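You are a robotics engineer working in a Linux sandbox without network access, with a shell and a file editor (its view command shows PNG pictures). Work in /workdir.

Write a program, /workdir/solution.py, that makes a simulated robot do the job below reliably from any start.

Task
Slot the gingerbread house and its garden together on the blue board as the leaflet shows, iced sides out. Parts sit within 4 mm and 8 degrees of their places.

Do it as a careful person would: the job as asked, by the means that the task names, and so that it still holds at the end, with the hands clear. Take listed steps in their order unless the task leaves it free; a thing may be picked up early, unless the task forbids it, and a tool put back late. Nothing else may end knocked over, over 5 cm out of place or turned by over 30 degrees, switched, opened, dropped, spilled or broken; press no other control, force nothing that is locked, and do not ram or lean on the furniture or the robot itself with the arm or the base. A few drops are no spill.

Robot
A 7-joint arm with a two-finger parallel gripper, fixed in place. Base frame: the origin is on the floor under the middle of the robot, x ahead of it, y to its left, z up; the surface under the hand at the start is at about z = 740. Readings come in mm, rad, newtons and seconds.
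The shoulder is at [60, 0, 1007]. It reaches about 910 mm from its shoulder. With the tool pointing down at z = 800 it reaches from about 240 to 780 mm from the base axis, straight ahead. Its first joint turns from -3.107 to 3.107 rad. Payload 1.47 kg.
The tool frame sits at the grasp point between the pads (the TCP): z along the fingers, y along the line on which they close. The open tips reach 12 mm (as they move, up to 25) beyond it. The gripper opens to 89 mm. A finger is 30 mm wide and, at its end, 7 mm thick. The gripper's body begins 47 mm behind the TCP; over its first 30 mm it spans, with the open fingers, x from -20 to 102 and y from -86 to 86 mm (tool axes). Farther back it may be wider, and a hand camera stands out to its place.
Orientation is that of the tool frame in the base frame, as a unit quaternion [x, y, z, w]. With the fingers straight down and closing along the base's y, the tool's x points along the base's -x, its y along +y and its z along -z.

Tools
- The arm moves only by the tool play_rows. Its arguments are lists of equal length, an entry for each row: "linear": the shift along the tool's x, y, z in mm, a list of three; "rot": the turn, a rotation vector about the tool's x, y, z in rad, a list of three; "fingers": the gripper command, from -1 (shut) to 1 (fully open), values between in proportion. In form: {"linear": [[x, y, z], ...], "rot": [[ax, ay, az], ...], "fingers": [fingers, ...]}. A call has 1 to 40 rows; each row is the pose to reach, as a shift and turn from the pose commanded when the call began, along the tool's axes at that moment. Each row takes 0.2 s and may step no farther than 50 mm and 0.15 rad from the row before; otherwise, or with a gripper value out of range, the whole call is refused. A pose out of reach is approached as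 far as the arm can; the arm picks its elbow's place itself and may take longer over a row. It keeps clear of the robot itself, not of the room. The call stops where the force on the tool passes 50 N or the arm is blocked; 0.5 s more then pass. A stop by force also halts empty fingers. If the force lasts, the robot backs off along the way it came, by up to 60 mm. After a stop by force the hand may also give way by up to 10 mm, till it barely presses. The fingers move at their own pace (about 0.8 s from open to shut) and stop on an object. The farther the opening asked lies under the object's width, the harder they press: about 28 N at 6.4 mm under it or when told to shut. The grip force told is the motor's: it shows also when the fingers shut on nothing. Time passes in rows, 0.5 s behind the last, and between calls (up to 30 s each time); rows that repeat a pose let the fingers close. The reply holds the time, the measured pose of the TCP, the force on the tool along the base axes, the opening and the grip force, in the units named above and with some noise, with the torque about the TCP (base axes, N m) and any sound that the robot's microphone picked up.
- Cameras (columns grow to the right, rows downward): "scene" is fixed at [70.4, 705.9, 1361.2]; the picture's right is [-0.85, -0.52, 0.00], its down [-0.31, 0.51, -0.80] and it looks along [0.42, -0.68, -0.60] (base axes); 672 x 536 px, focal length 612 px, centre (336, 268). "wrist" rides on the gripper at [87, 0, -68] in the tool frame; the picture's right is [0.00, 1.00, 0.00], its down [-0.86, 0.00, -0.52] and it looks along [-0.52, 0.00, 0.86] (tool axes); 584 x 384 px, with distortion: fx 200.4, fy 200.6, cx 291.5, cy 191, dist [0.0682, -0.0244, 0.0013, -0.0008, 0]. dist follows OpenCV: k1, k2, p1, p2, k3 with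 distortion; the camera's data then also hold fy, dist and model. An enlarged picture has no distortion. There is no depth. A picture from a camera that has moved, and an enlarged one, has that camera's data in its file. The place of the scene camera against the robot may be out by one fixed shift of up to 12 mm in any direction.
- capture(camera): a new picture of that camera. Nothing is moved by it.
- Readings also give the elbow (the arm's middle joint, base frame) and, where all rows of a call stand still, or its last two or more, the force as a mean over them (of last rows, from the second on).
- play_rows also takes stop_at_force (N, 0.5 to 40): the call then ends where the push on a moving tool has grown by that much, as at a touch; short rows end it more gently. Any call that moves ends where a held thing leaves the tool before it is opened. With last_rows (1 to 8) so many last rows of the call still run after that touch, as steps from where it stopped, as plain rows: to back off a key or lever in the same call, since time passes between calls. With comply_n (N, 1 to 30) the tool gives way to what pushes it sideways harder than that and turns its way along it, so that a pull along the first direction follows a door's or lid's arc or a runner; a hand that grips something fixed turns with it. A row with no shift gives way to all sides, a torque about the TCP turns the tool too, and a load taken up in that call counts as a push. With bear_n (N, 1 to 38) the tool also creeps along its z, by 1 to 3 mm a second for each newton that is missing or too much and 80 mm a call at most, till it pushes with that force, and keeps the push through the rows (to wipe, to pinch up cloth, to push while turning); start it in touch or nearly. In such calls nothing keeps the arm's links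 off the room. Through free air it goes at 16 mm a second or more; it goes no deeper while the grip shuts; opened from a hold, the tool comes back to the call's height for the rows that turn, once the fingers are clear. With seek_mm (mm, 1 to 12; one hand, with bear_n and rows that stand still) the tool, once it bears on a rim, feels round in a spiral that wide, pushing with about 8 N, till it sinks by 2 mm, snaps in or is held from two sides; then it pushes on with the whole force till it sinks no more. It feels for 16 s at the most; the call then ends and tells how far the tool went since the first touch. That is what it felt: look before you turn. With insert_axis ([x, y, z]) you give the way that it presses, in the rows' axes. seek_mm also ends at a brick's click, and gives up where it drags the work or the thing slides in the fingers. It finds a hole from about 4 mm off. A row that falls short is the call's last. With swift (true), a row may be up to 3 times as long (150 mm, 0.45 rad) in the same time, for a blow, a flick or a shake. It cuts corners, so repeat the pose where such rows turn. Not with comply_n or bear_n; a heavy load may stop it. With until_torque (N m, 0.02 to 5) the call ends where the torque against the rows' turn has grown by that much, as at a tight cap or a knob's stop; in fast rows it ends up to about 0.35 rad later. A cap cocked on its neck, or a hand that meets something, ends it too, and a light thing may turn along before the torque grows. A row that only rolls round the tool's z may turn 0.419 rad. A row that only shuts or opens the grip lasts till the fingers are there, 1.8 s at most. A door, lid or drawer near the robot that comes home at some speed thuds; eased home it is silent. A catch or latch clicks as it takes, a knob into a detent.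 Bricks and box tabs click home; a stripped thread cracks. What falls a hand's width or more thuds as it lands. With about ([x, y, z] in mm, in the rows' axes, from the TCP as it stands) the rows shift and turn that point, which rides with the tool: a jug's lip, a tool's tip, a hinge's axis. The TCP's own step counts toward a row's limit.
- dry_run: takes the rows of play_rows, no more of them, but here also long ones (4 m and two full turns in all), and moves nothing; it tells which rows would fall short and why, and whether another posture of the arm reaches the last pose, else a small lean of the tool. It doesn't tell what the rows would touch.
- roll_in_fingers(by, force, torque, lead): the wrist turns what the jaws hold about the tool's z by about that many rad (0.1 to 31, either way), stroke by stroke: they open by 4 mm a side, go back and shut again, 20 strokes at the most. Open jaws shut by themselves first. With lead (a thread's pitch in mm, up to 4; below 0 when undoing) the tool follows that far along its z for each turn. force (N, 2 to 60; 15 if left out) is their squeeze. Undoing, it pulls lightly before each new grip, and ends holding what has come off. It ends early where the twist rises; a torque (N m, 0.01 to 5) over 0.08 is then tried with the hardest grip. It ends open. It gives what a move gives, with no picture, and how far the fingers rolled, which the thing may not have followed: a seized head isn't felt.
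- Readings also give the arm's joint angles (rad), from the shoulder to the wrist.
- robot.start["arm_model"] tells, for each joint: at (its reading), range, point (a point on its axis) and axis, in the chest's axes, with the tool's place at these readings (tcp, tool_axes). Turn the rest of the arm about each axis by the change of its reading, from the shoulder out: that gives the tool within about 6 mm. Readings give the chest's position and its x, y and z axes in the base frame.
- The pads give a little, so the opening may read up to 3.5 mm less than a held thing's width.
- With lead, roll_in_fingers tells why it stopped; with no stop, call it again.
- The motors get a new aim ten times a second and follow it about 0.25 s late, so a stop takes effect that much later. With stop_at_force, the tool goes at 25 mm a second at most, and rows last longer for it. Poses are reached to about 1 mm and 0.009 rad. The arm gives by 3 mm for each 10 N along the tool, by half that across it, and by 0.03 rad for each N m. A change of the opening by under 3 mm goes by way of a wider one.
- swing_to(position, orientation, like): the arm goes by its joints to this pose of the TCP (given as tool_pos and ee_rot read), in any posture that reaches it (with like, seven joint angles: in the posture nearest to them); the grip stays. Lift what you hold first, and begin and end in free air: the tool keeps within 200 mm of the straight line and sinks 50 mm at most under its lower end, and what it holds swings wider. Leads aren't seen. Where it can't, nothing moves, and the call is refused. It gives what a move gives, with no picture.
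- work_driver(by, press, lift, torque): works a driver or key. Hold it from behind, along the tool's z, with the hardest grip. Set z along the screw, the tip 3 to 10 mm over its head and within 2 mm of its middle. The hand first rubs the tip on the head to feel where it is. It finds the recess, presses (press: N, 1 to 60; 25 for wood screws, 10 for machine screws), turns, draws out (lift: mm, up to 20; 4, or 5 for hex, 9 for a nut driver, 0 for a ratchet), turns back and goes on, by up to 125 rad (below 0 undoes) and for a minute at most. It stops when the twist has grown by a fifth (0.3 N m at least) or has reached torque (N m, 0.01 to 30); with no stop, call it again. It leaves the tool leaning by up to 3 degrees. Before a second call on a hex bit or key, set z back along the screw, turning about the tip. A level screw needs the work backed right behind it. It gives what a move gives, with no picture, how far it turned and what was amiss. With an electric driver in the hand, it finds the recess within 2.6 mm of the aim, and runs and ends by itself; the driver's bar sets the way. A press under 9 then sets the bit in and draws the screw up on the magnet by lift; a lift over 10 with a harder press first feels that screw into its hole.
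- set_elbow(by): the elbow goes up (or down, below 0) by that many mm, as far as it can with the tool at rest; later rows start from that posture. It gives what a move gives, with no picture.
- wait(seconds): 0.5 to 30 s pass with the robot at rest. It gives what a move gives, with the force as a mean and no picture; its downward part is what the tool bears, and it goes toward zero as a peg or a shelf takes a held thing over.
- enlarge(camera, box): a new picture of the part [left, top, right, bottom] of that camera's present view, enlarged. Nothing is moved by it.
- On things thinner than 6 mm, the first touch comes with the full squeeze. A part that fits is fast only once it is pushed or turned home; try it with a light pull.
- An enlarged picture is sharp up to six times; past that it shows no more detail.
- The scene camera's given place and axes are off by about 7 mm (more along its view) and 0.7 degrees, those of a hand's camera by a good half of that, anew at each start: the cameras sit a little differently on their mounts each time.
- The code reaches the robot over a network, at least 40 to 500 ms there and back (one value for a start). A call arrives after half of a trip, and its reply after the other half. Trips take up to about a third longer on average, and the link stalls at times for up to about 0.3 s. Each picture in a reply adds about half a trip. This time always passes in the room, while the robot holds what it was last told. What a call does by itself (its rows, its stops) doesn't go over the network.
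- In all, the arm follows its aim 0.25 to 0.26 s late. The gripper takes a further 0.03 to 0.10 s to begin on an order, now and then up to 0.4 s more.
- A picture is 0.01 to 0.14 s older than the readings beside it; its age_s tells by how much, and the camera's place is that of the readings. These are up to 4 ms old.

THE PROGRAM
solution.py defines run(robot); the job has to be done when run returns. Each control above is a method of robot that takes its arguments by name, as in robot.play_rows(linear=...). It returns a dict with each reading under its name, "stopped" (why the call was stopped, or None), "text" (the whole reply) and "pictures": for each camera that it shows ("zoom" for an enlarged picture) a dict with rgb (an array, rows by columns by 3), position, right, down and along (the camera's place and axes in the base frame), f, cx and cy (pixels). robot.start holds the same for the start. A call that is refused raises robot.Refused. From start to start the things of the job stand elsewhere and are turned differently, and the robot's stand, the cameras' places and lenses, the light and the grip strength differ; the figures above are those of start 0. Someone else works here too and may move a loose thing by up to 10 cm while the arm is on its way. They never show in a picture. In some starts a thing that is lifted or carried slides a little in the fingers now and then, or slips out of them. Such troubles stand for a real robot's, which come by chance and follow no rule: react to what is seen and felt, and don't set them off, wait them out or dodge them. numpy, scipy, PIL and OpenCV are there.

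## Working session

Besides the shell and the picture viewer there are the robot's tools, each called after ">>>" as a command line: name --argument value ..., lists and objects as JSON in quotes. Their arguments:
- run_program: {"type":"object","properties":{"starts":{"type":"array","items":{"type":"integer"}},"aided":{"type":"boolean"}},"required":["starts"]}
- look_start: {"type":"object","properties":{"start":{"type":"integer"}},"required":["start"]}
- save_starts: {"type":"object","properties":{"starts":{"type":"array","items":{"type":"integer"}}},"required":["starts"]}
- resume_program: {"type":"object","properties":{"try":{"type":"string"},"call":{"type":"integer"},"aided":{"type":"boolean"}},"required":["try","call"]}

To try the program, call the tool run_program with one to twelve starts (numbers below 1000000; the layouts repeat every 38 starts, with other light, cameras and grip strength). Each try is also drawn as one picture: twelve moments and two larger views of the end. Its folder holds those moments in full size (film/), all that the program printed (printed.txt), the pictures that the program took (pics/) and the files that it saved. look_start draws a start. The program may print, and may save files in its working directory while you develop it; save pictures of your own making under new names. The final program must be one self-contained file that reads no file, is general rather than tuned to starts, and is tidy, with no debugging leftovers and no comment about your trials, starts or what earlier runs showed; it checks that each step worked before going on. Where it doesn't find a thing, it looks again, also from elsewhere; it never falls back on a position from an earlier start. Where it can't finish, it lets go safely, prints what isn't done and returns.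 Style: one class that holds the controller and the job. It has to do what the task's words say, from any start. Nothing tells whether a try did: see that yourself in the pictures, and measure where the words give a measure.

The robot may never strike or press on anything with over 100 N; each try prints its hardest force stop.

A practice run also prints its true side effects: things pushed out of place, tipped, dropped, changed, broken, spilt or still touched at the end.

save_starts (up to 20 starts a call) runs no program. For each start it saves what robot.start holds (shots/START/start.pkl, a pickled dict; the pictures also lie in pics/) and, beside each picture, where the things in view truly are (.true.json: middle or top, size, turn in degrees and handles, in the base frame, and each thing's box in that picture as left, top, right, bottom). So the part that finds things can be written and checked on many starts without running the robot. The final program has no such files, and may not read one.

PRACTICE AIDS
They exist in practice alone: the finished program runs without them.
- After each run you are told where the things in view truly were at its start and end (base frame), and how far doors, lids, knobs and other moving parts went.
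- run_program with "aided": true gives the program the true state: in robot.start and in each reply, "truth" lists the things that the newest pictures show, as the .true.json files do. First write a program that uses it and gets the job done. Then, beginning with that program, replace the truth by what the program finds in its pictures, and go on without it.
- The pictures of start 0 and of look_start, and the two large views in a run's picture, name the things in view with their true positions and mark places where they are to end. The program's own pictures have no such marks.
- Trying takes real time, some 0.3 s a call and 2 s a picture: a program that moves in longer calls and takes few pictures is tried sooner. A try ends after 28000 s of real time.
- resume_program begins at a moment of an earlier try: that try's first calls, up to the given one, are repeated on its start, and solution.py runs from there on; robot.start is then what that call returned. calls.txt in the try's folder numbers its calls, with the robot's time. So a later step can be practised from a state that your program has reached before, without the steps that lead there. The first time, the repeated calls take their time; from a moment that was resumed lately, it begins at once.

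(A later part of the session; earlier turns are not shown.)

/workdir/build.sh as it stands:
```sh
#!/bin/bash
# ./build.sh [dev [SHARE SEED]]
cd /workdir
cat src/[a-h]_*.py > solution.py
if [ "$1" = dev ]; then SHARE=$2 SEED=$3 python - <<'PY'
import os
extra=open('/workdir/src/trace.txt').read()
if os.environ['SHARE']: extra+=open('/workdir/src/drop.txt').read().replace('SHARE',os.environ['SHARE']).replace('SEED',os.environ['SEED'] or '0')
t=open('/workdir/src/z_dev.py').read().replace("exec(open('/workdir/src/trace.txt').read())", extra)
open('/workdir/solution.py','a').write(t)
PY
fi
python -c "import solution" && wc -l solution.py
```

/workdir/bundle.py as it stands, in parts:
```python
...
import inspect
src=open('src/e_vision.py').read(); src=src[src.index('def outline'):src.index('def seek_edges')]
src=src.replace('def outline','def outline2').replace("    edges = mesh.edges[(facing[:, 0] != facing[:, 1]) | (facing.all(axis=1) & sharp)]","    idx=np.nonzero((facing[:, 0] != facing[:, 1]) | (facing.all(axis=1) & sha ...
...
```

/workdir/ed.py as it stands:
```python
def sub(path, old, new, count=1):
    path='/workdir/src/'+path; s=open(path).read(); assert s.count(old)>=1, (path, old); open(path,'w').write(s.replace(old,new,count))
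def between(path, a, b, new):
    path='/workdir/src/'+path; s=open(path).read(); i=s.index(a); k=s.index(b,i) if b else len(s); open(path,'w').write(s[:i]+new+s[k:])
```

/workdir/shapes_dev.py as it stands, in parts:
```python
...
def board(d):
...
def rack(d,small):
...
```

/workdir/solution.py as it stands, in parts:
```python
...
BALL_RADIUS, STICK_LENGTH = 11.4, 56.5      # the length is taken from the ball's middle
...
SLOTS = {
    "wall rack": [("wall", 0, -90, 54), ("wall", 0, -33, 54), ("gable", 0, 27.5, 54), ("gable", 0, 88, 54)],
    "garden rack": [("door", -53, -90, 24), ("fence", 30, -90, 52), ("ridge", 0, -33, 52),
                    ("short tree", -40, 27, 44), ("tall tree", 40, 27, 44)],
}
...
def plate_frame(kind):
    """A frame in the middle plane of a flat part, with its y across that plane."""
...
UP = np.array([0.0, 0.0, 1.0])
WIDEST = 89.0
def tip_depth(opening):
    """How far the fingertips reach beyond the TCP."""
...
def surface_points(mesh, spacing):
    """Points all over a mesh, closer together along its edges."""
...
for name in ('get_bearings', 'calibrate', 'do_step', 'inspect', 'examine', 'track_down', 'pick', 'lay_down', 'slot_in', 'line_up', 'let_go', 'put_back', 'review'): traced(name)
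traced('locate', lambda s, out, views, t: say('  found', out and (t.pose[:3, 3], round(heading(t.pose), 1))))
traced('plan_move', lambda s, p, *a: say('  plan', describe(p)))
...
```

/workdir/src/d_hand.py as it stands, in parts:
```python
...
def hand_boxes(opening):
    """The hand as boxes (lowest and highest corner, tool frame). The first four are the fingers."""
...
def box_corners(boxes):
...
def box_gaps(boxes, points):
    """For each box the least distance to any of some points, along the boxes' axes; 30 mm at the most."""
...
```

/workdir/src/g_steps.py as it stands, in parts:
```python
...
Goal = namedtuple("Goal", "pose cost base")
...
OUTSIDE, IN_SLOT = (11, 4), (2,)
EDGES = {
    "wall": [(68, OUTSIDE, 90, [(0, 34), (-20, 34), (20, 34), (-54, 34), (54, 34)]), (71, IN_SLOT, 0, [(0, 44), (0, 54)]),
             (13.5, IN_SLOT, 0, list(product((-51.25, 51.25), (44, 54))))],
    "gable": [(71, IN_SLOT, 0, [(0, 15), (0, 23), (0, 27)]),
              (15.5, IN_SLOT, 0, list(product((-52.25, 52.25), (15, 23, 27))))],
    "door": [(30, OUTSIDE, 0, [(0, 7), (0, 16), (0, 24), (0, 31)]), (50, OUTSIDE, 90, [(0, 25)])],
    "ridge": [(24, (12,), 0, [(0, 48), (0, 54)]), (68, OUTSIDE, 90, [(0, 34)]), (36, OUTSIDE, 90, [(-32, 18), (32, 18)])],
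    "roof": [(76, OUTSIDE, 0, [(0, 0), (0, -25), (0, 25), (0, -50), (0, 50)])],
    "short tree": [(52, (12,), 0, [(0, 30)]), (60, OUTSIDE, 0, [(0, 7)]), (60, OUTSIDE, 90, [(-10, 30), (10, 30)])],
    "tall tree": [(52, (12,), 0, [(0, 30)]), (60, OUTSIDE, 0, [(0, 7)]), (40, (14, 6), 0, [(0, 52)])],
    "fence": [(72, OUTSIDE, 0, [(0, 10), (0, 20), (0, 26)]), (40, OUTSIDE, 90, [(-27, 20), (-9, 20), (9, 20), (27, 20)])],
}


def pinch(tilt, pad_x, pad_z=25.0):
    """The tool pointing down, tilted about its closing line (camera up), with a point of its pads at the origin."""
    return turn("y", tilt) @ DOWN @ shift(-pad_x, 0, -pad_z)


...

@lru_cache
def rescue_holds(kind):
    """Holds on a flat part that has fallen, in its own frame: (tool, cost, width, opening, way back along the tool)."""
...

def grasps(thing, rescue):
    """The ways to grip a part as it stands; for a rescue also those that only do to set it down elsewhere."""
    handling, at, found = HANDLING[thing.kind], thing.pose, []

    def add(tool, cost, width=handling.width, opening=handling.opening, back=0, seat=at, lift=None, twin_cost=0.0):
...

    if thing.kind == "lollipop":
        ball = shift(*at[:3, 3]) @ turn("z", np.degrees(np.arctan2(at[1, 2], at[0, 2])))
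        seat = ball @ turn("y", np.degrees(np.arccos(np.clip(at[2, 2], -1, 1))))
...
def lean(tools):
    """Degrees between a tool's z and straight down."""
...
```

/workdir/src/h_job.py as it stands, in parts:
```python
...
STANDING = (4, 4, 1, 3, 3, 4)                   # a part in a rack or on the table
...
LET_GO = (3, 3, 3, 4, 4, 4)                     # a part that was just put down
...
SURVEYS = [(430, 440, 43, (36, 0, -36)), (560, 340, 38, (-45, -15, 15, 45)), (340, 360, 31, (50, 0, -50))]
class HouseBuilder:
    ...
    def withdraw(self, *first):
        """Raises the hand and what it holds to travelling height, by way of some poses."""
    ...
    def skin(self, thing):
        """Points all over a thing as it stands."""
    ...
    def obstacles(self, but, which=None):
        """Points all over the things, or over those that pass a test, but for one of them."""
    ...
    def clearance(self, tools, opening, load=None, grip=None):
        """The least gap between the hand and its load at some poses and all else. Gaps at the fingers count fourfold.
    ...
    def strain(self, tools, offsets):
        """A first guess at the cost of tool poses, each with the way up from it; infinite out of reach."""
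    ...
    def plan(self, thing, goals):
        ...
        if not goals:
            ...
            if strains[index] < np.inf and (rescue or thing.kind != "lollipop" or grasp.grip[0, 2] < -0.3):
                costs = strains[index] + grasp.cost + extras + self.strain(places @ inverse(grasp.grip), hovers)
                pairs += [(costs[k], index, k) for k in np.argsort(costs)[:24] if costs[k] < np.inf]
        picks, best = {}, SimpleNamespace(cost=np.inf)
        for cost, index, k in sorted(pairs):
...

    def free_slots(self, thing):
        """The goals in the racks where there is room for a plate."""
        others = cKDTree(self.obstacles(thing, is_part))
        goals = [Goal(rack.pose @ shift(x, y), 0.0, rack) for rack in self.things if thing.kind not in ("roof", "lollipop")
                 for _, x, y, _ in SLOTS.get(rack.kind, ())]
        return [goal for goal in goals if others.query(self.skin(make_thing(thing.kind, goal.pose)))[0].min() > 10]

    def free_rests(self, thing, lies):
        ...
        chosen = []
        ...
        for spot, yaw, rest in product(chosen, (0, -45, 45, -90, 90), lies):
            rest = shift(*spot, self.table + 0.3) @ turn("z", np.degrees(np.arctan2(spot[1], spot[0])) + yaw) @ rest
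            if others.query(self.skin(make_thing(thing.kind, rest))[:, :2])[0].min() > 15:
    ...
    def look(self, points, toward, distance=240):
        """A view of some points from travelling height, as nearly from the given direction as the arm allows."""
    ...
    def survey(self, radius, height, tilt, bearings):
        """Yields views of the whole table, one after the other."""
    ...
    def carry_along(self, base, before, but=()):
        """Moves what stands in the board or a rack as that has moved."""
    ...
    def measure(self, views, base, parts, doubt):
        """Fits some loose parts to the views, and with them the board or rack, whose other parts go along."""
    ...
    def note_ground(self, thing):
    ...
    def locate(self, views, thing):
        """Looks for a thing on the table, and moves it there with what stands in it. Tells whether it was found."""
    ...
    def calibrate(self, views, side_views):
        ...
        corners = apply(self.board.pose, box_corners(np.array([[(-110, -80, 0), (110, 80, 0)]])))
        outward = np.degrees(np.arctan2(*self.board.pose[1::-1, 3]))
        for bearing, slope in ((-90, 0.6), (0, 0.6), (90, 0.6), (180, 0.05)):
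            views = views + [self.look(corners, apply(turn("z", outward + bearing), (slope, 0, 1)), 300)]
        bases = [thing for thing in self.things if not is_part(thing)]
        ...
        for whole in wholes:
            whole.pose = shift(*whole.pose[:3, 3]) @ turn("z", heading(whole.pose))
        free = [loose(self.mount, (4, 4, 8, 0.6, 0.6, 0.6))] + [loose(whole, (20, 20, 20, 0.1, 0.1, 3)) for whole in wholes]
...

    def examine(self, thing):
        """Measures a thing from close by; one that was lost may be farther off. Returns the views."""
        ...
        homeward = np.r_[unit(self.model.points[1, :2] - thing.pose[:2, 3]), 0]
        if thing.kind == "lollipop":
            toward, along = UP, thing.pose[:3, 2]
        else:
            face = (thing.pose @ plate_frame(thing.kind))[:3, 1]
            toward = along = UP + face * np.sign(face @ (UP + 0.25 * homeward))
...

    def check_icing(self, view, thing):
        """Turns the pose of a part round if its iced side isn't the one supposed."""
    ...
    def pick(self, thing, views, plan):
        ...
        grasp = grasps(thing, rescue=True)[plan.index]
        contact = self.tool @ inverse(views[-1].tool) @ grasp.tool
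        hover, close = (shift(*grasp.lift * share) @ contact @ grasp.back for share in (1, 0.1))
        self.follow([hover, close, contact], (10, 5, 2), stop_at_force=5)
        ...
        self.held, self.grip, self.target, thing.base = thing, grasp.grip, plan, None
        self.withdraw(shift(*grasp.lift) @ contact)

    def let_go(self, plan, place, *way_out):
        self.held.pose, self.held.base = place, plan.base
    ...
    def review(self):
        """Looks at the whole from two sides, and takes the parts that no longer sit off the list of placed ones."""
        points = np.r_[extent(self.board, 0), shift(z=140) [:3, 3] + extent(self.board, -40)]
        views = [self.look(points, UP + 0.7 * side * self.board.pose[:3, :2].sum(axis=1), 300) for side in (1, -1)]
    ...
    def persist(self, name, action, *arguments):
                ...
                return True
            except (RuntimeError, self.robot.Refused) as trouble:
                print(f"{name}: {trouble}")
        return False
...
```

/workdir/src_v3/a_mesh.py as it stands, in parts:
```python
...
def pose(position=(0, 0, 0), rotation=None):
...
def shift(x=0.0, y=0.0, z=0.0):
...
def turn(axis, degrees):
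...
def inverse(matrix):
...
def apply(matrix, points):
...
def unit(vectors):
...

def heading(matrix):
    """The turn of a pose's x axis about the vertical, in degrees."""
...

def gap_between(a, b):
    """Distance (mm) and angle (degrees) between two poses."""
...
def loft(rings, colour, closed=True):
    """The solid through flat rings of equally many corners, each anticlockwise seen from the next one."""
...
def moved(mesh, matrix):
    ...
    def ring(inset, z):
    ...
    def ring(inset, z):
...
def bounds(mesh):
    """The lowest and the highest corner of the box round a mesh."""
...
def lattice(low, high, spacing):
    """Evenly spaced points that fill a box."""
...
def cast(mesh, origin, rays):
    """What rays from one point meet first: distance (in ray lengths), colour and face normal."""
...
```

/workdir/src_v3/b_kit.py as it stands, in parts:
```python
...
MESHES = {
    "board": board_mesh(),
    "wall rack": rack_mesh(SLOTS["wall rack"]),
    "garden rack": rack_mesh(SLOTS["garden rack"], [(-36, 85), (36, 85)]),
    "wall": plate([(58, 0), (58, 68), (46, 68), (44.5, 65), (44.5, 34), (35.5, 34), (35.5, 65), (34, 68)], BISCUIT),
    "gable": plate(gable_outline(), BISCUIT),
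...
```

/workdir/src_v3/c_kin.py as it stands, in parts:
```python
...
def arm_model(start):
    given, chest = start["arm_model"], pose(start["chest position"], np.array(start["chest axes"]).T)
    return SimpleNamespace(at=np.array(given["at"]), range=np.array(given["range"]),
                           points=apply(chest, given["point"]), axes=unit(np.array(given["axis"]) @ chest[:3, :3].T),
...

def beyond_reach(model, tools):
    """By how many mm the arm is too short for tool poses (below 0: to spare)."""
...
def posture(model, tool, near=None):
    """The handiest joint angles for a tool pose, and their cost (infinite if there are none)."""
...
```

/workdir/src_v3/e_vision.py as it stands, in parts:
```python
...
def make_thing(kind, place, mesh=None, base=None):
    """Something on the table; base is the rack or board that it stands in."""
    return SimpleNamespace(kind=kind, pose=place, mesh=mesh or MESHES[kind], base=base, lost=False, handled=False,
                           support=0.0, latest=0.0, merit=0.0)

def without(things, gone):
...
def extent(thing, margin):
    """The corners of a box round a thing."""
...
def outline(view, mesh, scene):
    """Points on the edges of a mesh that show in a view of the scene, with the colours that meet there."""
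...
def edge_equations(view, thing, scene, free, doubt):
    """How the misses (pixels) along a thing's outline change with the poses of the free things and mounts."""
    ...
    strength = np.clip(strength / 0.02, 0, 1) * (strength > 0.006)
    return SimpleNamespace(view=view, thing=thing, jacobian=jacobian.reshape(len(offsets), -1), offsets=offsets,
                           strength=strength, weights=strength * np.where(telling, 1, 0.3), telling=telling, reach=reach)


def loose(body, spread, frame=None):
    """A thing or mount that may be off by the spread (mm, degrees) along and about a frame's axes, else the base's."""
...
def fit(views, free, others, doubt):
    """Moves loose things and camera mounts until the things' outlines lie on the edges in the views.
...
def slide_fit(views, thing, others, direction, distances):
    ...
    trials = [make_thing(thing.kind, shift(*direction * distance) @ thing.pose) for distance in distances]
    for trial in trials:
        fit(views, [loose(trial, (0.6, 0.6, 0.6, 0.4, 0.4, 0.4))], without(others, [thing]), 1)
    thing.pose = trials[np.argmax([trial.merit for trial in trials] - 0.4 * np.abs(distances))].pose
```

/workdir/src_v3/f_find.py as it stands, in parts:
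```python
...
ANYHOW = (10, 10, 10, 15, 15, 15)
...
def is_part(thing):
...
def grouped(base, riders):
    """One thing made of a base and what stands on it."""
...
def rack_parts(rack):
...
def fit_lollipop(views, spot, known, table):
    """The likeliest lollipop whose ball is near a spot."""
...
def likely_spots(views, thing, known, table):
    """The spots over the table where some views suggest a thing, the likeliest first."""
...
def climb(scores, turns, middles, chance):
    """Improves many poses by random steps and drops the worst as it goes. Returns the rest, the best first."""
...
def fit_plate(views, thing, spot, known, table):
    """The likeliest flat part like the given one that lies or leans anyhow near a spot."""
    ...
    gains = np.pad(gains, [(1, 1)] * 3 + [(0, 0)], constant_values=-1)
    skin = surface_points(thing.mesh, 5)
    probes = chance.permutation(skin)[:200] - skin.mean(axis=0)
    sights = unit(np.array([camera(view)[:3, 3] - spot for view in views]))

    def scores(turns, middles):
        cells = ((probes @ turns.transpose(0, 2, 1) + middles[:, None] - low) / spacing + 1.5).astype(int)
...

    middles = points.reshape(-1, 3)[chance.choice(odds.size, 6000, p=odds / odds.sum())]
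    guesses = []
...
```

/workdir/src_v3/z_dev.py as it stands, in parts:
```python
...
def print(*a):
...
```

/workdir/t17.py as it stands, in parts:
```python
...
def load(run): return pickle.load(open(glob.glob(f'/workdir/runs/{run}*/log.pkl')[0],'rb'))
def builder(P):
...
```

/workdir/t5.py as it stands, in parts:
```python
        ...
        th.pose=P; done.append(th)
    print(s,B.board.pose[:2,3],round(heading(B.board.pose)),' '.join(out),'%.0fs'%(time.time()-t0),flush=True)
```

View /workdir/runs/030_start21/film.png

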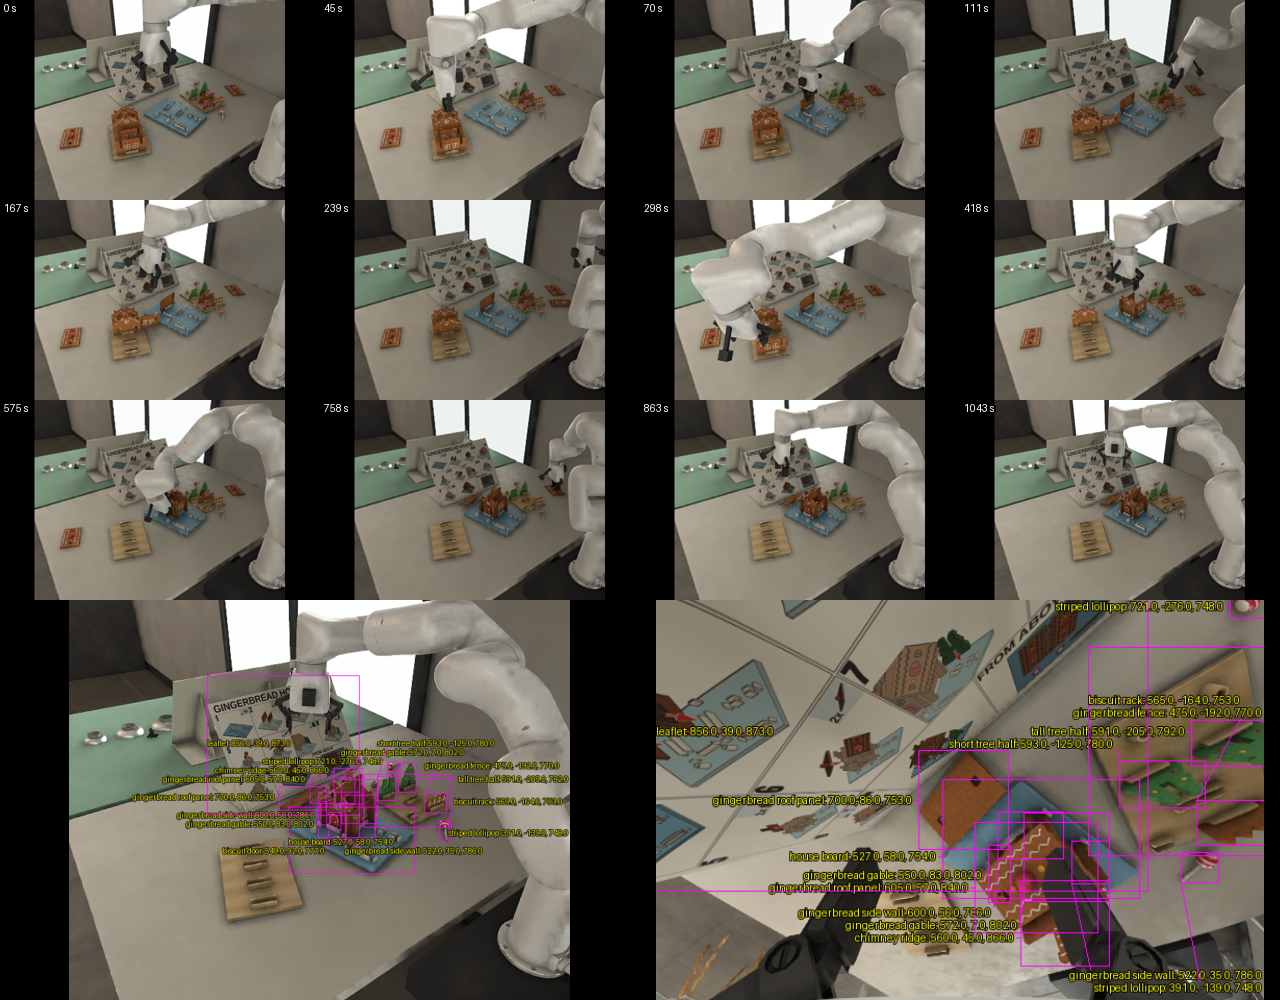

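```bash
cd /workdir; python t20.py 030_start21 468 | cut -c1-200; awk '{n=substr($0,2)+0; if(n>=198&&n<=226)print}' runs/030_start21/trace.txt | cut -c1-170; python fitview.py 030_start21 1 468
```

```text
roof [705.4  87.8 765.8] axes [[-0.85, -0.25, 0.46], [-0.28, 0.96, -0.01], [-0.44, -0.13, -0.89]] in board [-180.3   19.9   13.1]
2762 218 0
inf gap -3.8 (np.float64(72.27661128236828), np.float64(76.27661128236828)) 3 [ 0. 50.  3.]
inf gap -3.8 (np.float64(72.27661128236828), np.float64(76.27661128236828)) 3 [ 0. 50.  3.]
inf gap -3.8 (np.float64(72.27661128236828), np.float64(76.27661128236828)) 3 [ 0. 50.  3.]
inf gap -3.8 (np.float64(72.27661128236828), np.float64(76.27661128236828)) 3 [ 0. 50.  3.]
inf gap -3.8 (np.float64(72.27661128236828), np.float64(76.27661128236828)) 3 [ 0. 25.  3.]
rests [[395.0, -358.0], [395.0, -358.0], [485.0, -358.0], [485.0, -358.0], [575.0, -373.0], [395.0, 212.0], [665.0, -388.0], [395.0, -268.0]]
[198   340s]       slide -0.8 truth-fit [ 0.1 -0.5 -0. ]
[198   340s]       fit board moved [ 0.35  0.17 -0.19] [0.   0.   0.05] sup 0.97/0.99 at [526.  59. 753.]
[198   340s]       fit wall moved [ 0.03 -0.32  0.18] [ 0.12 -0.01 -0.02] sup 0.99/0.98 truth-fit [ 0.5 -0.4 -0.2]
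[198   340s]       fit mount moved [ 0.14  0.09 -0.13] [-0.    0.01 -0.01] sup 0.00/0.00 
[198   340s]       icing wall 0.118 3219 expected True
[198   340s]    misfit True [0.62 0.22]
[198   340s] do_step 2
[198   340s]  inspect gable
[198   340s]   examine gable
[201   348s]        fit wall rack moved [ 0.4  -0.35  0.14] [-0.   -0.   -0.06] sup 0.85/0.85 at [513. 330. 751.]
[201   348s]        fit gable moved [-0.11 -1.08  1.56] [ 5.71 -0.17 -0.11] sup 0.59/0.59 truth-fit [-2.   0.7 -2.2]
[201   348s]   !! inspect RuntimeError("the gable isn't where it was")
[201   348s]  !! do_step RuntimeError("the gable isn't where it was")
[201   348s] PRINT Part 3: the gable isn't where it was
[201   348s] track_down wall rack
[201   348s]  examine wall rack
[204   353s]       fit wall rack moved [-0.7  -0.15  0.37] [-0.02  0.   -0.1 ] sup 0.64/0.64 at [513. 331. 752.]
[213   363s]  locate wall rack
[213   363s]    found (array([513.37, 329.27, 752.1 ]), np.float64(-109.6))
[213   363s]  examine wall rack
[216   368s]       fit wall rack moved [-0.99 -0.51  0.26] [-0.01  0.    0.28] sup 0.73/0.73 at [513. 330. 752.]
[216   368s] track_down gable
[216   368s]  examine gable
[222   379s]       fit wall rack moved [-0.14 -0.45 -0.57] [-0.02 -0.01  0.02] sup 0.90/0.93 at [513. 331. 752.]
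[222   379s]       fit gable moved [ 0.25  1.04 -3.24] [ 3.83 -0.03  0.03] sup 0.94/0.95 truth-fit [ 0.2 -0.2  0. ]
[222   379s] do_step 2
[222   379s]  inspect gable
[222   379s]   examine gable
[225   384s]        fit wall rack moved [ 0.36  1.65 -0.07] [-0.   -0.   -0.03] sup 0.86/0.86 at [514. 330. 752.]
[225   384s]        fit gable moved [ 0.26 -0.01 -0.2 ] [ 0.5   0.03 -0.07] sup 0.98/0.98 truth-fit [ 0.6 -0.1  0.3]
[225   384s]       icing gable 0.000 5532 expected False
[225   384s]  plan_move gable
[225   384s]    plan 0.2 to board w 7 open 21 back 0.0 at [-0. -0. 85.] lean 10 0
[225   384s]  pick gable
```

View /workdir/v/a.jpg

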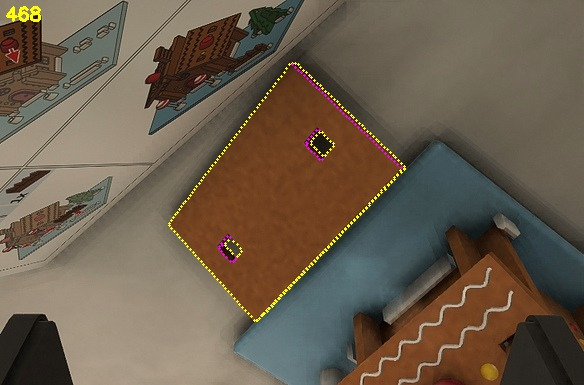

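```bash
cd /workdir; cat > t25.py <<'E'
from t17 import *
L=load(sys.argv[1]); P=[p for p in L['plans'] if p['n']==int(sys.argv[2])][0]; B,th=builder(P)
G=grasps(th,True); st=B.strain(np.array([g.tool for g in G]),np.array([g.lift for g in G])); out=[]
allthings=B.things
for g,s in zip(G,st):
    if s<np.inf and B.clearance([g.tool],g.opening)>-6:
        contact=g.tool; corners=[contact]+[shift(*o)@contact@g.back for o in [(0,0,0),g.lift]]
        near=[shift(*(k*(b-a)[:3,3]/4))@a for a,b in zip(corners,corners[1:]) for k in range(4)]
        rise=B.rise(corners[-1],th,g.grip); row=[]
        for t in allthings:
            B.things=[t]; row.append(min(B.clearance([x],g.opening) for x in near+[corners[-1]]+rise))
        B.things=allthings; k=int(np.argmin(row))
        out.append((-min(row),allthings[k].kind,round(g.width),round(g.opening),round(lean(g.tool)),inverse(g.grip)[:3,3].round().tolist(),B.clearance(rise[1:],g.opening,th,g.grip),posture(B.model,contact)[1]))
for o in sorted(out)[:8]: print('%.1f'%-o[0],*o[1:6],'%.1f %.1f'%o[6:])
E
python t25.py 030_start21 468
```

```text
-4.2 roof 72 76 3 [1.0, 50.0, 2.0] 30.0 0.0
-4.2 roof 72 76 3 [1.0, 50.0, 2.0] 30.0 0.0
-4.2 roof 72 76 3 [1.0, 50.0, 2.0] 30.0 0.0
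-4.2 roof 72 76 3 [1.0, 50.0, 2.0] 30.0 0.0
-4.6 roof 72 83 3 [0.0, 50.0, 3.0] 30.0 0.0
-4.6 roof 72 83 3 [0.0, 50.0, 3.0] 30.0 0.0
-4.6 roof 72 83 3 [0.0, 50.0, 3.0] 30.0 0.0
-4.6 roof 72 83 3 [0.0, 50.0, 3.0] 30.0 0.0
```

```bash
cd /workdir; cat >> t25.py <<'E'
print([t.kind for t in allthings][:6])
best=sorted([(-B.clearance([g.tool],g.opening),i) for i,g in enumerate(G) if st[i]<np.inf])[:40:8]
for _,i in best:
    g=G[i]; boxes=hand_boxes(g.opening)
    print(round(g.opening),round(lean(g.tool)),inverse(g.grip)[:3,3].round(),'table',(apply(g.tool,box_corners(boxes))[:,2].min()-B.table).round(1),
      [(t.kind,int(x.argmin()),x.min().round(1)) for t in allthings for x in [box_gaps(boxes,apply(inverse(g.tool),B.skin(t)))] if x.min()<6])
E
python t25.py 030_start21 468 | tail -6
```

```text
['leaflet', 'board', 'wall rack', 'wall', 'wall', 'gable']
76 3 [ 0. 50.  3.] table 2.5 [('leaflet', 9, np.float64(-3.8)), ('board', 0, np.float64(1.6)), ('roof', 0, np.float64(2.0)), ('roof', 8, np.float64(-3.6))]
76 3 [ 0. 25.  3.] table 2.7 [('leaflet', 6, np.float64(-1.6)), ('board', 1, np.float64(1.9)), ('roof', 0, np.float64(2.0)), ('roof', 9, np.float64(-3.8))]
83 3 [ 0. 50.  3.] table 4.8 [('leaflet', 9, np.float64(-4.0)), ('board', 0, np.float64(0.2)), ('gable', 8, np.float64(5.2)), ('roof', 0, np.float64(5.5)), ('roof', 8, np.float64(-4.2))]
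83 3 [-2. 50.  8.] table -0.2 [('leaflet', 9, np.float64(-3.5)), ('board', 0, np.float64(-1.7)), ('gable', 8, np.float64(4.8)), ('roof', 0, np.float64(5.5)), ('roof', 10, np.float64(-5.2))]
83 3 [ 0. 25.  3.] table 4.9 [('leaflet', 3, np.float64(-1.8)), ('board', 0, np.float64(0.2)), ('gable', 8, np.float64(5.2)), ('roof', 0, np.float64(5.5)), ('roof', 8, np.float64(-3.8))]
```

```bash
cd /workdir; ls runs/030_start21; python - <<'E'
from ed import *
sub('e_vision.py','''    return SimpleNamespace(kind=kind, pose=place, mesh=mesh or MESHES[kind], base=base, lost=False, handled=False,
                           support=0.0, latest=0.0, merit=0.0)''','''    return SimpleNamespace(kind=kind, pose=place, mesh=mesh or MESHES[kind], base=base, lost=False, handled=False,
                           failed_grips=[], support=0.0, latest=0.0, merit=0.0)''')
sub('h_job.py','''                costs = strains[index] + grasp.cost + extras + self.strain(places @ inverse(grasp.grip), hovers)
''','''                costs = strains[index] + grasp.cost + extras + self.strain(places @ inverse(grasp.grip), hovers)
                costs += 3 * sum(max(gap_between(grip, grasp.grip)) < 10 for grip in thing.failed_grips)
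''')
sub('h_job.py','''        contact = self.tool @ inverse(views[-1].tool) @ grasp.tool
''','''        thing.failed_grips.append(grasp.grip)       # until the part is lifted
        contact = self.tool @ inverse(views[-1].tool) @ grasp.tool
''')
sub('h_job.py','''        self.withdraw(shift(*grasp.lift) @ contact)
''','''        self.withdraw(shift(*grasp.lift) @ contact)
        thing.failed_grips.pop()
''')
sub('h_job.py','''            except (RuntimeError, self.robot.Refused) as trouble:
                print(f"{name}''','''            except (RuntimeError, ValueError, IndexError, cv2.error, self.robot.Refused) as trouble:
                print(f"{name}''')
E
awk 'length>120{print FILENAME":"FNR": "$0}' src/[a-h]_*.py
```

```text
calls.txt
film
film.png
log.pkl
pics
printed.txt
solution.py
trace.txt
src/a_mesh.py:133:     return loft([ring(inset, rise - thickness) for inset, rise in arc] + [ring(inset, -drop) for inset, drop in arc[::-1]],
src/c_kin.py:23:     """Joint vectors for n tool poses, near the given ones and off the joints' ends, and how far each falls short (mm)."""
src/c_kin.py:47:                            tool=chest @ pose(given["tcp"], Rotation.from_matrix(np.array(given["tool_axes"]).T).as_matrix()))
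src/c_kin.py:69:     seeds = [(bearing + swivel, 0.2, -swivel, 1.8, 0, 1.2, roll) for swivel in (0, -0.6, 0.6) for roll in (-2.3, 0, 2.3)]
src/e_vision.py:204:                            strength=strength, weights=strength * np.where(telling, 1, 0.3), telling=telling, reach=reach)
src/e_vision.py:226:         sets = [edge_equations(view, thing, scene, free, doubt) for view, scene in zip(views, scenes) for thing in things]
src/f_find.py:85:     trials = [fit_lollipop(views, spot, known, table) for _, spot, _ in sorted(patches, key=lambda patch: abs(patch[2] - 400))[:6]]
src/f_find.py:148:         if len(guesses) < 10 and all(cKDTree(apply(other, skin - skin.mean(axis=0))).query(apply(guess, probes))[0].max() > 10
src/g_steps.py:48:     "wall": [(68, OUTSIDE, 90, [(0, 34), (-20, 34), (20, 34), (-54, 34), (54, 34)]), (71, IN_SLOT, 0, [(0, 44), (0, 54)]),
src/g_steps.py:53:     "ridge": [(24, (12,), 0, [(0, 48), (0, 54)]), (68, OUTSIDE, 90, [(0, 34)]), (36, OUTSIDE, 90, [(-32, 18), (32, 18)])],
src/g_steps.py:57:     "fence": [(72, OUTSIDE, 0, [(0, 10), (0, 20), (0, 26)]), (40, OUTSIDE, 90, [(-27, 20), (-9, 20), (9, 20), (27, 20)])],
src/g_steps.py:86:         leans = [(tilt, 0) for tilt in range(0, 61, 15)] + [(0, roll) for roll in (-24, -12, 12, 24) if rooms is OUTSIDE]
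src/g_steps.py:87:         for (x, z), room, side, yaw, (tilt, roll), gap in product(points, rooms, (-90, 90), (-90, 90), leans, (-4, 1, 2.2)):
src/g_steps.py:121:         for yaw, (tilt, pad_x, rise) in product(range(0, 360, 15), ((0, 0, 0), (12, -8, 1.5), (24, -11.5, 1.7), (35, -12.5, 2))):
src/g_steps.py:201:     return distance, np.degrees(np.arccos(min(thing.pose[:3, 2] @ place[:3, 2], 1))) if thing.kind == "lollipop" else angle
src/h_job.py:191:         return np.where((spare > 5) & (lean(tools) < 68), (lean(tools) / 35) ** 2 + np.maximum(0, 25 - spare) / 15, np.inf)
src/h_job.py:226:         goals = [Goal(rack.pose @ shift(x, y), 0.0, rack) for rack in self.things if thing.kind not in ("roof", "lollipop")
src/h_job.py:293:             pixels = np.clip((full["cx"], full["cy"]) + full["f"] * local[:, :2] / np.maximum(local[:, 2:], 20), 0, size)
src/h_job.py:421:         free = [loose(self.mount, (4, 4, 8, 0.6, 0.6, 0.6))] + [loose(whole, (20, 20, 20, 0.1, 0.1, 3)) for whole in wholes]
src/h_job.py:455:             fit(views, [loose(whole, (10, 10, 0.3, 0.05, 0.05, 5))], without(self.things, [thing, *self.riders(thing)]), 12)
src/h_job.py:480:             points = spot + box_corners(np.array([[(-1, -1, -0.3), (1, 1, 0.3)]])) * (25 + np.ptp(bounds(thing.mesh), axis=0).max() / 2)
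src/h_job.py:482:             close = [self.look(points, apply(turn("z", outward + bearing), (0.7, 0, 1))) for bearing in (135, 45, -45, -135)]
src/h_job.py:499:                          else self.locate(views[-len(more[-1]):], thing) and self.examine(thing) and thing.latest > 0.65)
```

```bash
cd /workdir; python - <<'E'
from ed import *
sub('a_mesh.py','''    return loft([ring(inset, rise - thickness) for inset, rise in arc] + [ring(inset, -drop) for inset, drop in arc[::-1]],
                colour)''','''    lower = [ring(inset, rise - thickness) for inset, rise in arc]
    return loft(lower + [ring(inset, -drop) for inset, drop in arc[::-1]], colour)''')
sub('c_kin.py','''"""Joint vectors for n tool poses, near the given ones and off the joints' ends, and how far each falls short (mm)."""''',
'''"""Joint vectors for n tool poses, near the given ones and off the joints' ends, and each one's miss (mm)."""''')
between('c_kin.py','''    return SimpleNamespace(at=np.array(given["at"])''','''def beyond_reach''','''    tool = pose(given["tcp"], Rotation.from_matrix(np.array(given["tool_axes"]).T).as_matrix())
    return SimpleNamespace(at=np.array(given["at"]), range=np.array(given["range"]), tool=chest @ tool,
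                           points=apply(chest, given["point"]), axes=unit(np.array(given["axis"]) @ chest[:3, :3].T))


''')
sub('c_kin.py','''    seeds = [(bearing + swivel, 0.2, -swivel, 1.8, 0, 1.2, roll) for swivel in (0, -0.6, 0.6) for roll in (-2.3, 0, 2.3)]''',
'''    seeds = [(bearing + swivel, 0.2, -swivel, 1.8, 0, 1.2, roll)
             for swivel, roll in product((0, -0.6, 0.6), (-2.3, 0, 2.3))]''')
sub('e_vision.py','''offsets=offsets,
                           strength=strength, weights=strength * np.where(telling, 1, 0.3), telling=telling, reach=reach)''',
'''offsets=offsets,
                           strength=strength, weights=strength * np.where(telling, 1, 0.3), telling=telling,
                           reach=reach)''')
sub('e_vision.py','''        sets = [edge_equations(view, thing, scene, free, doubt) for view, scene in zip(views, scenes) for thing in things]
        sets = [equations for equations in sets if equations]
''','''        sets = [equations for (view, scene), thing in product(zip(views, scenes), things)
                if (equations := edge_equations(view, thing, scene, free, doubt))]
''')
sub('f_find.py','''    trials = [fit_lollipop(views, spot, known, table) for _, spot, _ in sorted(patches, key=lambda patch: abs(patch[2] - 400))[:6]]
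''','''    patches.sort(key=lambda patch: abs(patch[2] - np.pi * BALL_RADIUS ** 2))
    trials = [fit_lollipop(views, spot, known, table) for _, spot, _ in patches[:6]]
''')
between('f_find.py','''    skin = surface_points(thing.mesh, 5)''','''    sights =''','''    skin = surface_points(thing.mesh, 5)
    centring = shift(*-skin.mean(axis=0))
    skin = apply(centring, skin)
    probes = chance.permutation(skin)[:200]
''')
between('f_find.py','''    middles = points.reshape(-1, 3)[chance.choice''','''    for trial in trials:
        fit(views, [loose(trial, ANYHOW)], known, 6)''','''    def differ(a, b):
        return cKDTree(apply(a, skin)).query(apply(b, probes))[0].max() > 10

    middles = points.reshape(-1, 3)[chance.choice(odds.size, 6000, p=odds / odds.sum())]
    guesses = []
    for guess in climb(scores, Rotation.from_quat(chance.normal(size=(6000, 4))).as_matrix(), middles, chance):
        if len(guesses) < 10 and all(differ(other, guess) for other in guesses):
            guesses.append(guess)
    trials = [make_thing(thing.kind, guess @ centring) for guess in guesses]
''')
between('g_steps.py','''EDGES = {''','''def pinch(''','''EDGES = {
    "wall": [(68, OUTSIDE, 90, [(0, 34), (-20, 34), (20, 34), (-54, 34), (54, 34)]),
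             (71, IN_SLOT, 0, [(0, 44), (0, 54)]),
             (13.5, IN_SLOT, 0, list(product((-51.25, 51.25), (44, 54))))],
    "gable": [(71, IN_SLOT, 0, [(0, 15), (0, 23), (0, 27)]),
              (15.5, IN_SLOT, 0, list(product((-52.25, 52.25), (15, 23, 27))))],
    "door": [(30, OUTSIDE, 0, [(0, 7), (0, 16), (0, 24), (0, 31)]), (50, OUTSIDE, 90, [(0, 25)])],
    "ridge": [(24, (12,), 0, [(0, 48), (0, 54)]), (68, OUTSIDE, 90, [(0, 34)]),
              (36, OUTSIDE, 90, [(-32, 18), (32, 18)])],
    "roof": [(76, OUTSIDE, 0, [(0, 0), (0, -25), (0, 25), (0, -50), (0, 50)])],
    "short tree": [(52, (12,), 0, [(0, 30)]), (60, OUTSIDE, 0, [(0, 7)]), (60, OUTSIDE, 90, [(-10, 30), (10, 30)])],
    "tall tree": [(52, (12,), 0, [(0, 30)]), (60, OUTSIDE, 0, [(0, 7)]), (40, (14, 6), 0, [(0, 52)])],
    "fence": [(72, OUTSIDE, 0, [(0, 10), (0, 20), (0, 26)]),
              (40, OUTSIDE, 90, [(-27, 20), (-9, 20), (9, 20), (27, 20)])],
}


''')
between('g_steps.py','''@lru_cache
def rescue_holds''','''def grasps(''','''def face_holds(kind, face):
    """Yields holds on a plate's two faces from all round its rim; face is a set of points that fills its outline."""
    for angle, aside, depth in product(range(0, 360, 15), (0, -18, 18, -36, 36), (26, 14)):
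        axes = shift(*face.mean(axis=0)) @ turn("y", angle) @ shift(aside)
        x, _, z = apply(inverse(axes), face).T
        z = z[np.abs(x) < 15]
        if len(z) and (z > z.max() - depth).sum() > 50:
            cost = np.hypot(aside, z.max() - depth) / 40 + 10 / depth + 8 * (kind == "door")
            yield axes @ shift(z=z.max() - depth) @ pinch(0, 0), cost, 7, 17, 0


def edge_holds(kind, face):
    """Yields holds on opposite edges of a plate, with the fingertips a small gap short of its far face."""
    for width, rooms, angle, points in EDGES[kind]:
        leans = [(tilt, 0) for tilt in range(0, 61, 15)]
        leans += [(0, roll) for roll in (-24, -12, 12, 24) if rooms is OUTSIDE]
        for (x, z), side, yaw, (tilt, roll), gap in product(points, (-90, 90), (-90, 90), leans, (-4, 1, 2.2)):
            across, deep = np.abs(turn("z", roll)[:2, :2]) @ (width, 7)
            axes = shift(x, 0, z) @ turn("y", angle) @ turn("x", side) @ turn("z", yaw) @ turn("x", roll)
            tool = axes @ shift(z=gap - deep / 2) @ pinch(tilt, -16 * (tilt > 0), tip_depth(across))
            cost = 1 + np.linalg.norm((x, 0, z) - face.mean(axis=0)) / 30 + max(gap / 4, 2 * gap - 2) + abs(roll) / 8
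            yield from ((tool, cost + 3 / room, across, across + room, 14) for room in rooms if across + room <= WIDEST)


@lru_cache
def rescue_holds(kind):
    """Holds on a flat part that has fallen, in its own frame: (tool, cost, width, opening, way back along the tool)."""
    frame = plate_frame(kind)
    face = np.insert(lattice((-70, -70), (70, 110), 2).reshape(-1, 2), 1, 0, axis=1)
    face = face[cast(moved(MESHES[kind], inverse(frame)), (0, 9000, 0), face - (0, 9000, 0))[0] < np.inf]
    return [(frame @ tool, *rest) for tool, *rest in [*face_holds(kind, face), *edge_holds(kind, face)]]


''')
sub('g_steps.py','''        for yaw, (tilt, pad_x, rise) in product(range(0, 360, 15), ((0, 0, 0), (12, -8, 1.5), (24, -11.5, 1.7), (35, -12.5, 2))):
''','''        leans = ((0, 0, 0), (12, -8, 1.5), (24, -11.5, 1.7), (35, -12.5, 2))
        for yaw, (tilt, pad_x, rise) in product(range(0, 360, 15), leans):
''')
sub('g_steps.py','''    return distance, np.degrees(np.arccos(min(thing.pose[:3, 2] @ place[:3, 2], 1))) if thing.kind == "lollipop" else angle
''','''    if thing.kind == "lollipop":
        angle = np.degrees(np.arccos(np.clip(thing.pose[:3, 2] @ place[:3, 2], -1, 1)))
    return distance, angle
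''')
sub('h_job.py','''        return np.where((spare > 5) & (lean(tools) < 68), (lean(tools) / 35) ** 2 + np.maximum(0, 25 - spare) / 15, np.inf)
''','''        costs = (lean(tools) / 35) ** 2 + np.maximum(0, 25 - spare) / 15
        return np.where((spare > 5) & (lean(tools) < 68), costs, np.inf)
''')
sub('h_job.py','''        others = cKDTree(self.obstacles(thing, is_part))
        goals = [Goal(rack.pose @ shift(x, y), 0.0, rack) for rack in self.things if thing.kind not in ("roof", "lollipop")
                 for _, x, y, _ in SLOTS.get(rack.kind, ())]
''','''        if thing.kind in ("roof", "lollipop"):
            return []
        others = cKDTree(self.obstacles(thing, is_part))
        goals = [Goal(slot.pose, 0.0, rack) for rack in self.things for slot in rack_parts(rack)]
''')
sub('h_job.py','''            pixels = np.clip((full["cx"], full["cy"]) + full["f"] * local[:, :2] / np.maximum(local[:, 2:], 20), 0, size)
''','''            pixels = (full["cx"], full["cy"]) + full["f"] * local[:, :2] / np.maximum(local[:, 2:], 20)
            pixels = np.clip(pixels, 0, size)
''')
sub('h_job.py','''        free = [loose(self.mount, (4, 4, 8, 0.6, 0.6, 0.6))] + [loose(whole, (20, 20, 20, 0.1, 0.1, 3)) for whole in wholes]
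''','''        free = [loose(self.mount, (4, 4, 8, 0.6, 0.6, 0.6))]
        free += [loose(whole, (20, 20, 20, 0.1, 0.1, 3)) for whole in wholes]
''')
between('h_job.py','''    def examine(self, thing):''','''    def check_icing''','''    def examine_base(self, base):
        """Measures the board or a rack from above. Returns the views."""
        views, riders = [self.look(extent(base, 35), UP, 300)], self.riders(base)
        whole = grouped(base, riders)
        fit(views, [loose(whole, (10, 10, 0.3, 0.05, 0.05, 5))], without(self.things, [base, *riders]), 12)
        before, base.pose, base.latest = base.pose, whole.pose, whole.latest
        self.carry_along(base, before)
        return views

    def examine(self, thing):
        """Measures a part from close by: from two sides, unless it stands untouched in a rack. Returns the views."""
        homeward = np.r_[unit(self.model.points[1, :2] - thing.pose[:2, 3]), 0]
        if thing.kind == "lollipop":
            toward, along = UP, thing.pose[:3, 2]
        else:
            face = (thing.pose @ plate_frame(thing.kind))[:3, 1]
            toward = along = UP + face * np.sign(face @ (UP + 0.25 * homeward))
        across = unit(np.cross(along + 0.1 * homeward, UP))
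        racked = thing.base and thing.base is not self.board and not (thing.lost or thing.handled)
        points = extent(thing, 35 if thing.base or thing.lost else 15)
        views = [self.look(points, unit(toward) + aside * across) for aside in ((0,) if racked else (-0.45, 0.45))]
        spread = ANYHOW if thing.kind == "lollipop" else STANDING if racked else LET_GO
        self.measure(views, thing.base, [loose(thing, spread)], 6)
        if thing.kind == "lollipop" and not thing.base:
            rolled = fit_lollipop(views, thing.pose[:3, 3], without(self.things, [thing]), self.table)
            if rolled.support > thing.support:
                thing.pose, thing.support, thing.latest = rolled.pose, rolled.support, rolled.latest
        return views

    def search(self, views, thing):
        """Looks from all sides at the spots where some views suggest a part. Tells whether it was found there."""
        known, size = without(self.things, [thing]), np.ptp(bounds(thing.mesh), axis=0).max()
        for spot in likely_spots(views, thing, known, self.table):
            points = spot + box_corners(np.array([[(-1, -1, -0.3), (1, 1, 0.3)]])) * (25 + size / 2)
            close = [self.look(points, slanted(spot, bearing, 0.7)) for bearing in (135, 45, -45, -135)]
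            found = (fit_lollipop(close, spot, known, self.table) if thing.kind == "lollipop"
                     else fit_plate(close, thing, spot, known, self.table))
            if found.support > 0.55:
                thing.pose, thing.base = found.pose, None
                self.note_ground(thing)
                return True
        return False

    def track_down(self, thing):
        """Finds a lost thing again: where it was, else anywhere on the table."""
        views = self.examine(thing) if is_part(thing) else self.examine_base(thing)
        found = thing.latest > 0.65
        for more in SURVEYS:
            if found:
                break
            latest = list(self.survey(*more))
            views += latest
            if is_part(thing):
                found = self.search(views, thing)
            elif self.locate(latest, thing):
                self.examine_base(thing)
                found = thing.latest > 0.65
        if not found:
            raise RuntimeError(f"the {thing.kind} can't be found")
        thing.lost = False

''')
sub('h_job.py','''        outward = np.degrees(np.arctan2(*self.board.pose[1::-1, 3]))
''','')
sub('h_job.py','''apply(turn("z", outward + bearing), (slope, 0, 1)), 300)''','''slanted(self.board.pose[:3, 3], bearing, slope), 300)''')
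sub('h_job.py','''shift(z=140) [:3, 3] + extent(self.board, -40)''','''extent(self.board, -40) + 140 * UP''')
sub('a_mesh.py','''def gap_between(a, b):''','''def bearing_of(spot):
    """The direction of a spot from the robot, in degrees."""
    return np.degrees(np.arctan2(spot[1], spot[0]))


def slanted(spot, bearing, slope):
    """A direction that leans from the vertical; at the bearing 0 it leans from the robot toward a spot."""
    return apply(turn("z", bearing_of(spot) + bearing), (slope, 0, 1))


def gap_between(a, b):''')
sub('h_job.py','''turn("z", np.degrees(np.arctan2(spot[1], spot[0])) + yaw)''','''turn("z", bearing_of(spot) + yaw)''')
between('a_mesh.py','''def heading(matrix):''','''def bearing_of''','')
sub('a_mesh.py','''    """The direction of a spot from the robot, in degrees."""
    return np.degrees(np.arctan2(spot[1], spot[0]))''','''    """The direction of a vector on the level, in degrees from the base's x."""
    return np.degrees(np.arctan2(vector[1], vector[0]))''')
sub('a_mesh.py','def bearing_of(spot):','def bearing_of(vector):')
sub('h_job.py','heading(whole.pose)','bearing_of(whole.pose[:, 0])')
sub('g_steps.py','np.degrees(np.arctan2(at[1, 2], at[0, 2]))','bearing_of(at[:, 2])')
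E
sed -i 's/heading(t.pose)/bearing_of(t.pose[:, 0])/; s/'"'examine', /'examine', 'examine_base', /" src/trace.txt; sed -i 's/heading(B.board.pose)/bearing_of(B.board.pose[:,0])/' t5.py; grep -n "heading" src/*; awk 'length>120{print FILENAME":"FNR": "$0}' src/[a-h]_*.py; ./build.sh; python -m pyflakes solution.py 2>&1 | head; python t17.py 029_start15 366 511; python t17.py 026_start7 177
```

```text
1864 solution.py
python3.13: No module named pyflakes
366 roof 7.6 to [ 655. -170.] w 76.0 open 87 at [ -0.  39. -14.] lean 19 19 23s
511 roof 18.0 to [406. 402.] w 7 open 17 at [ 52. -51.   4.] lean 61 30 1s
177 door 14.9 to wall rack w 7 open 17 at [ 0.  0. 59.] lean 39 0 7s
```

```bash
cd /workdir; ./build.sh dev 0.6 3
```

```text
2017 solution.py
```

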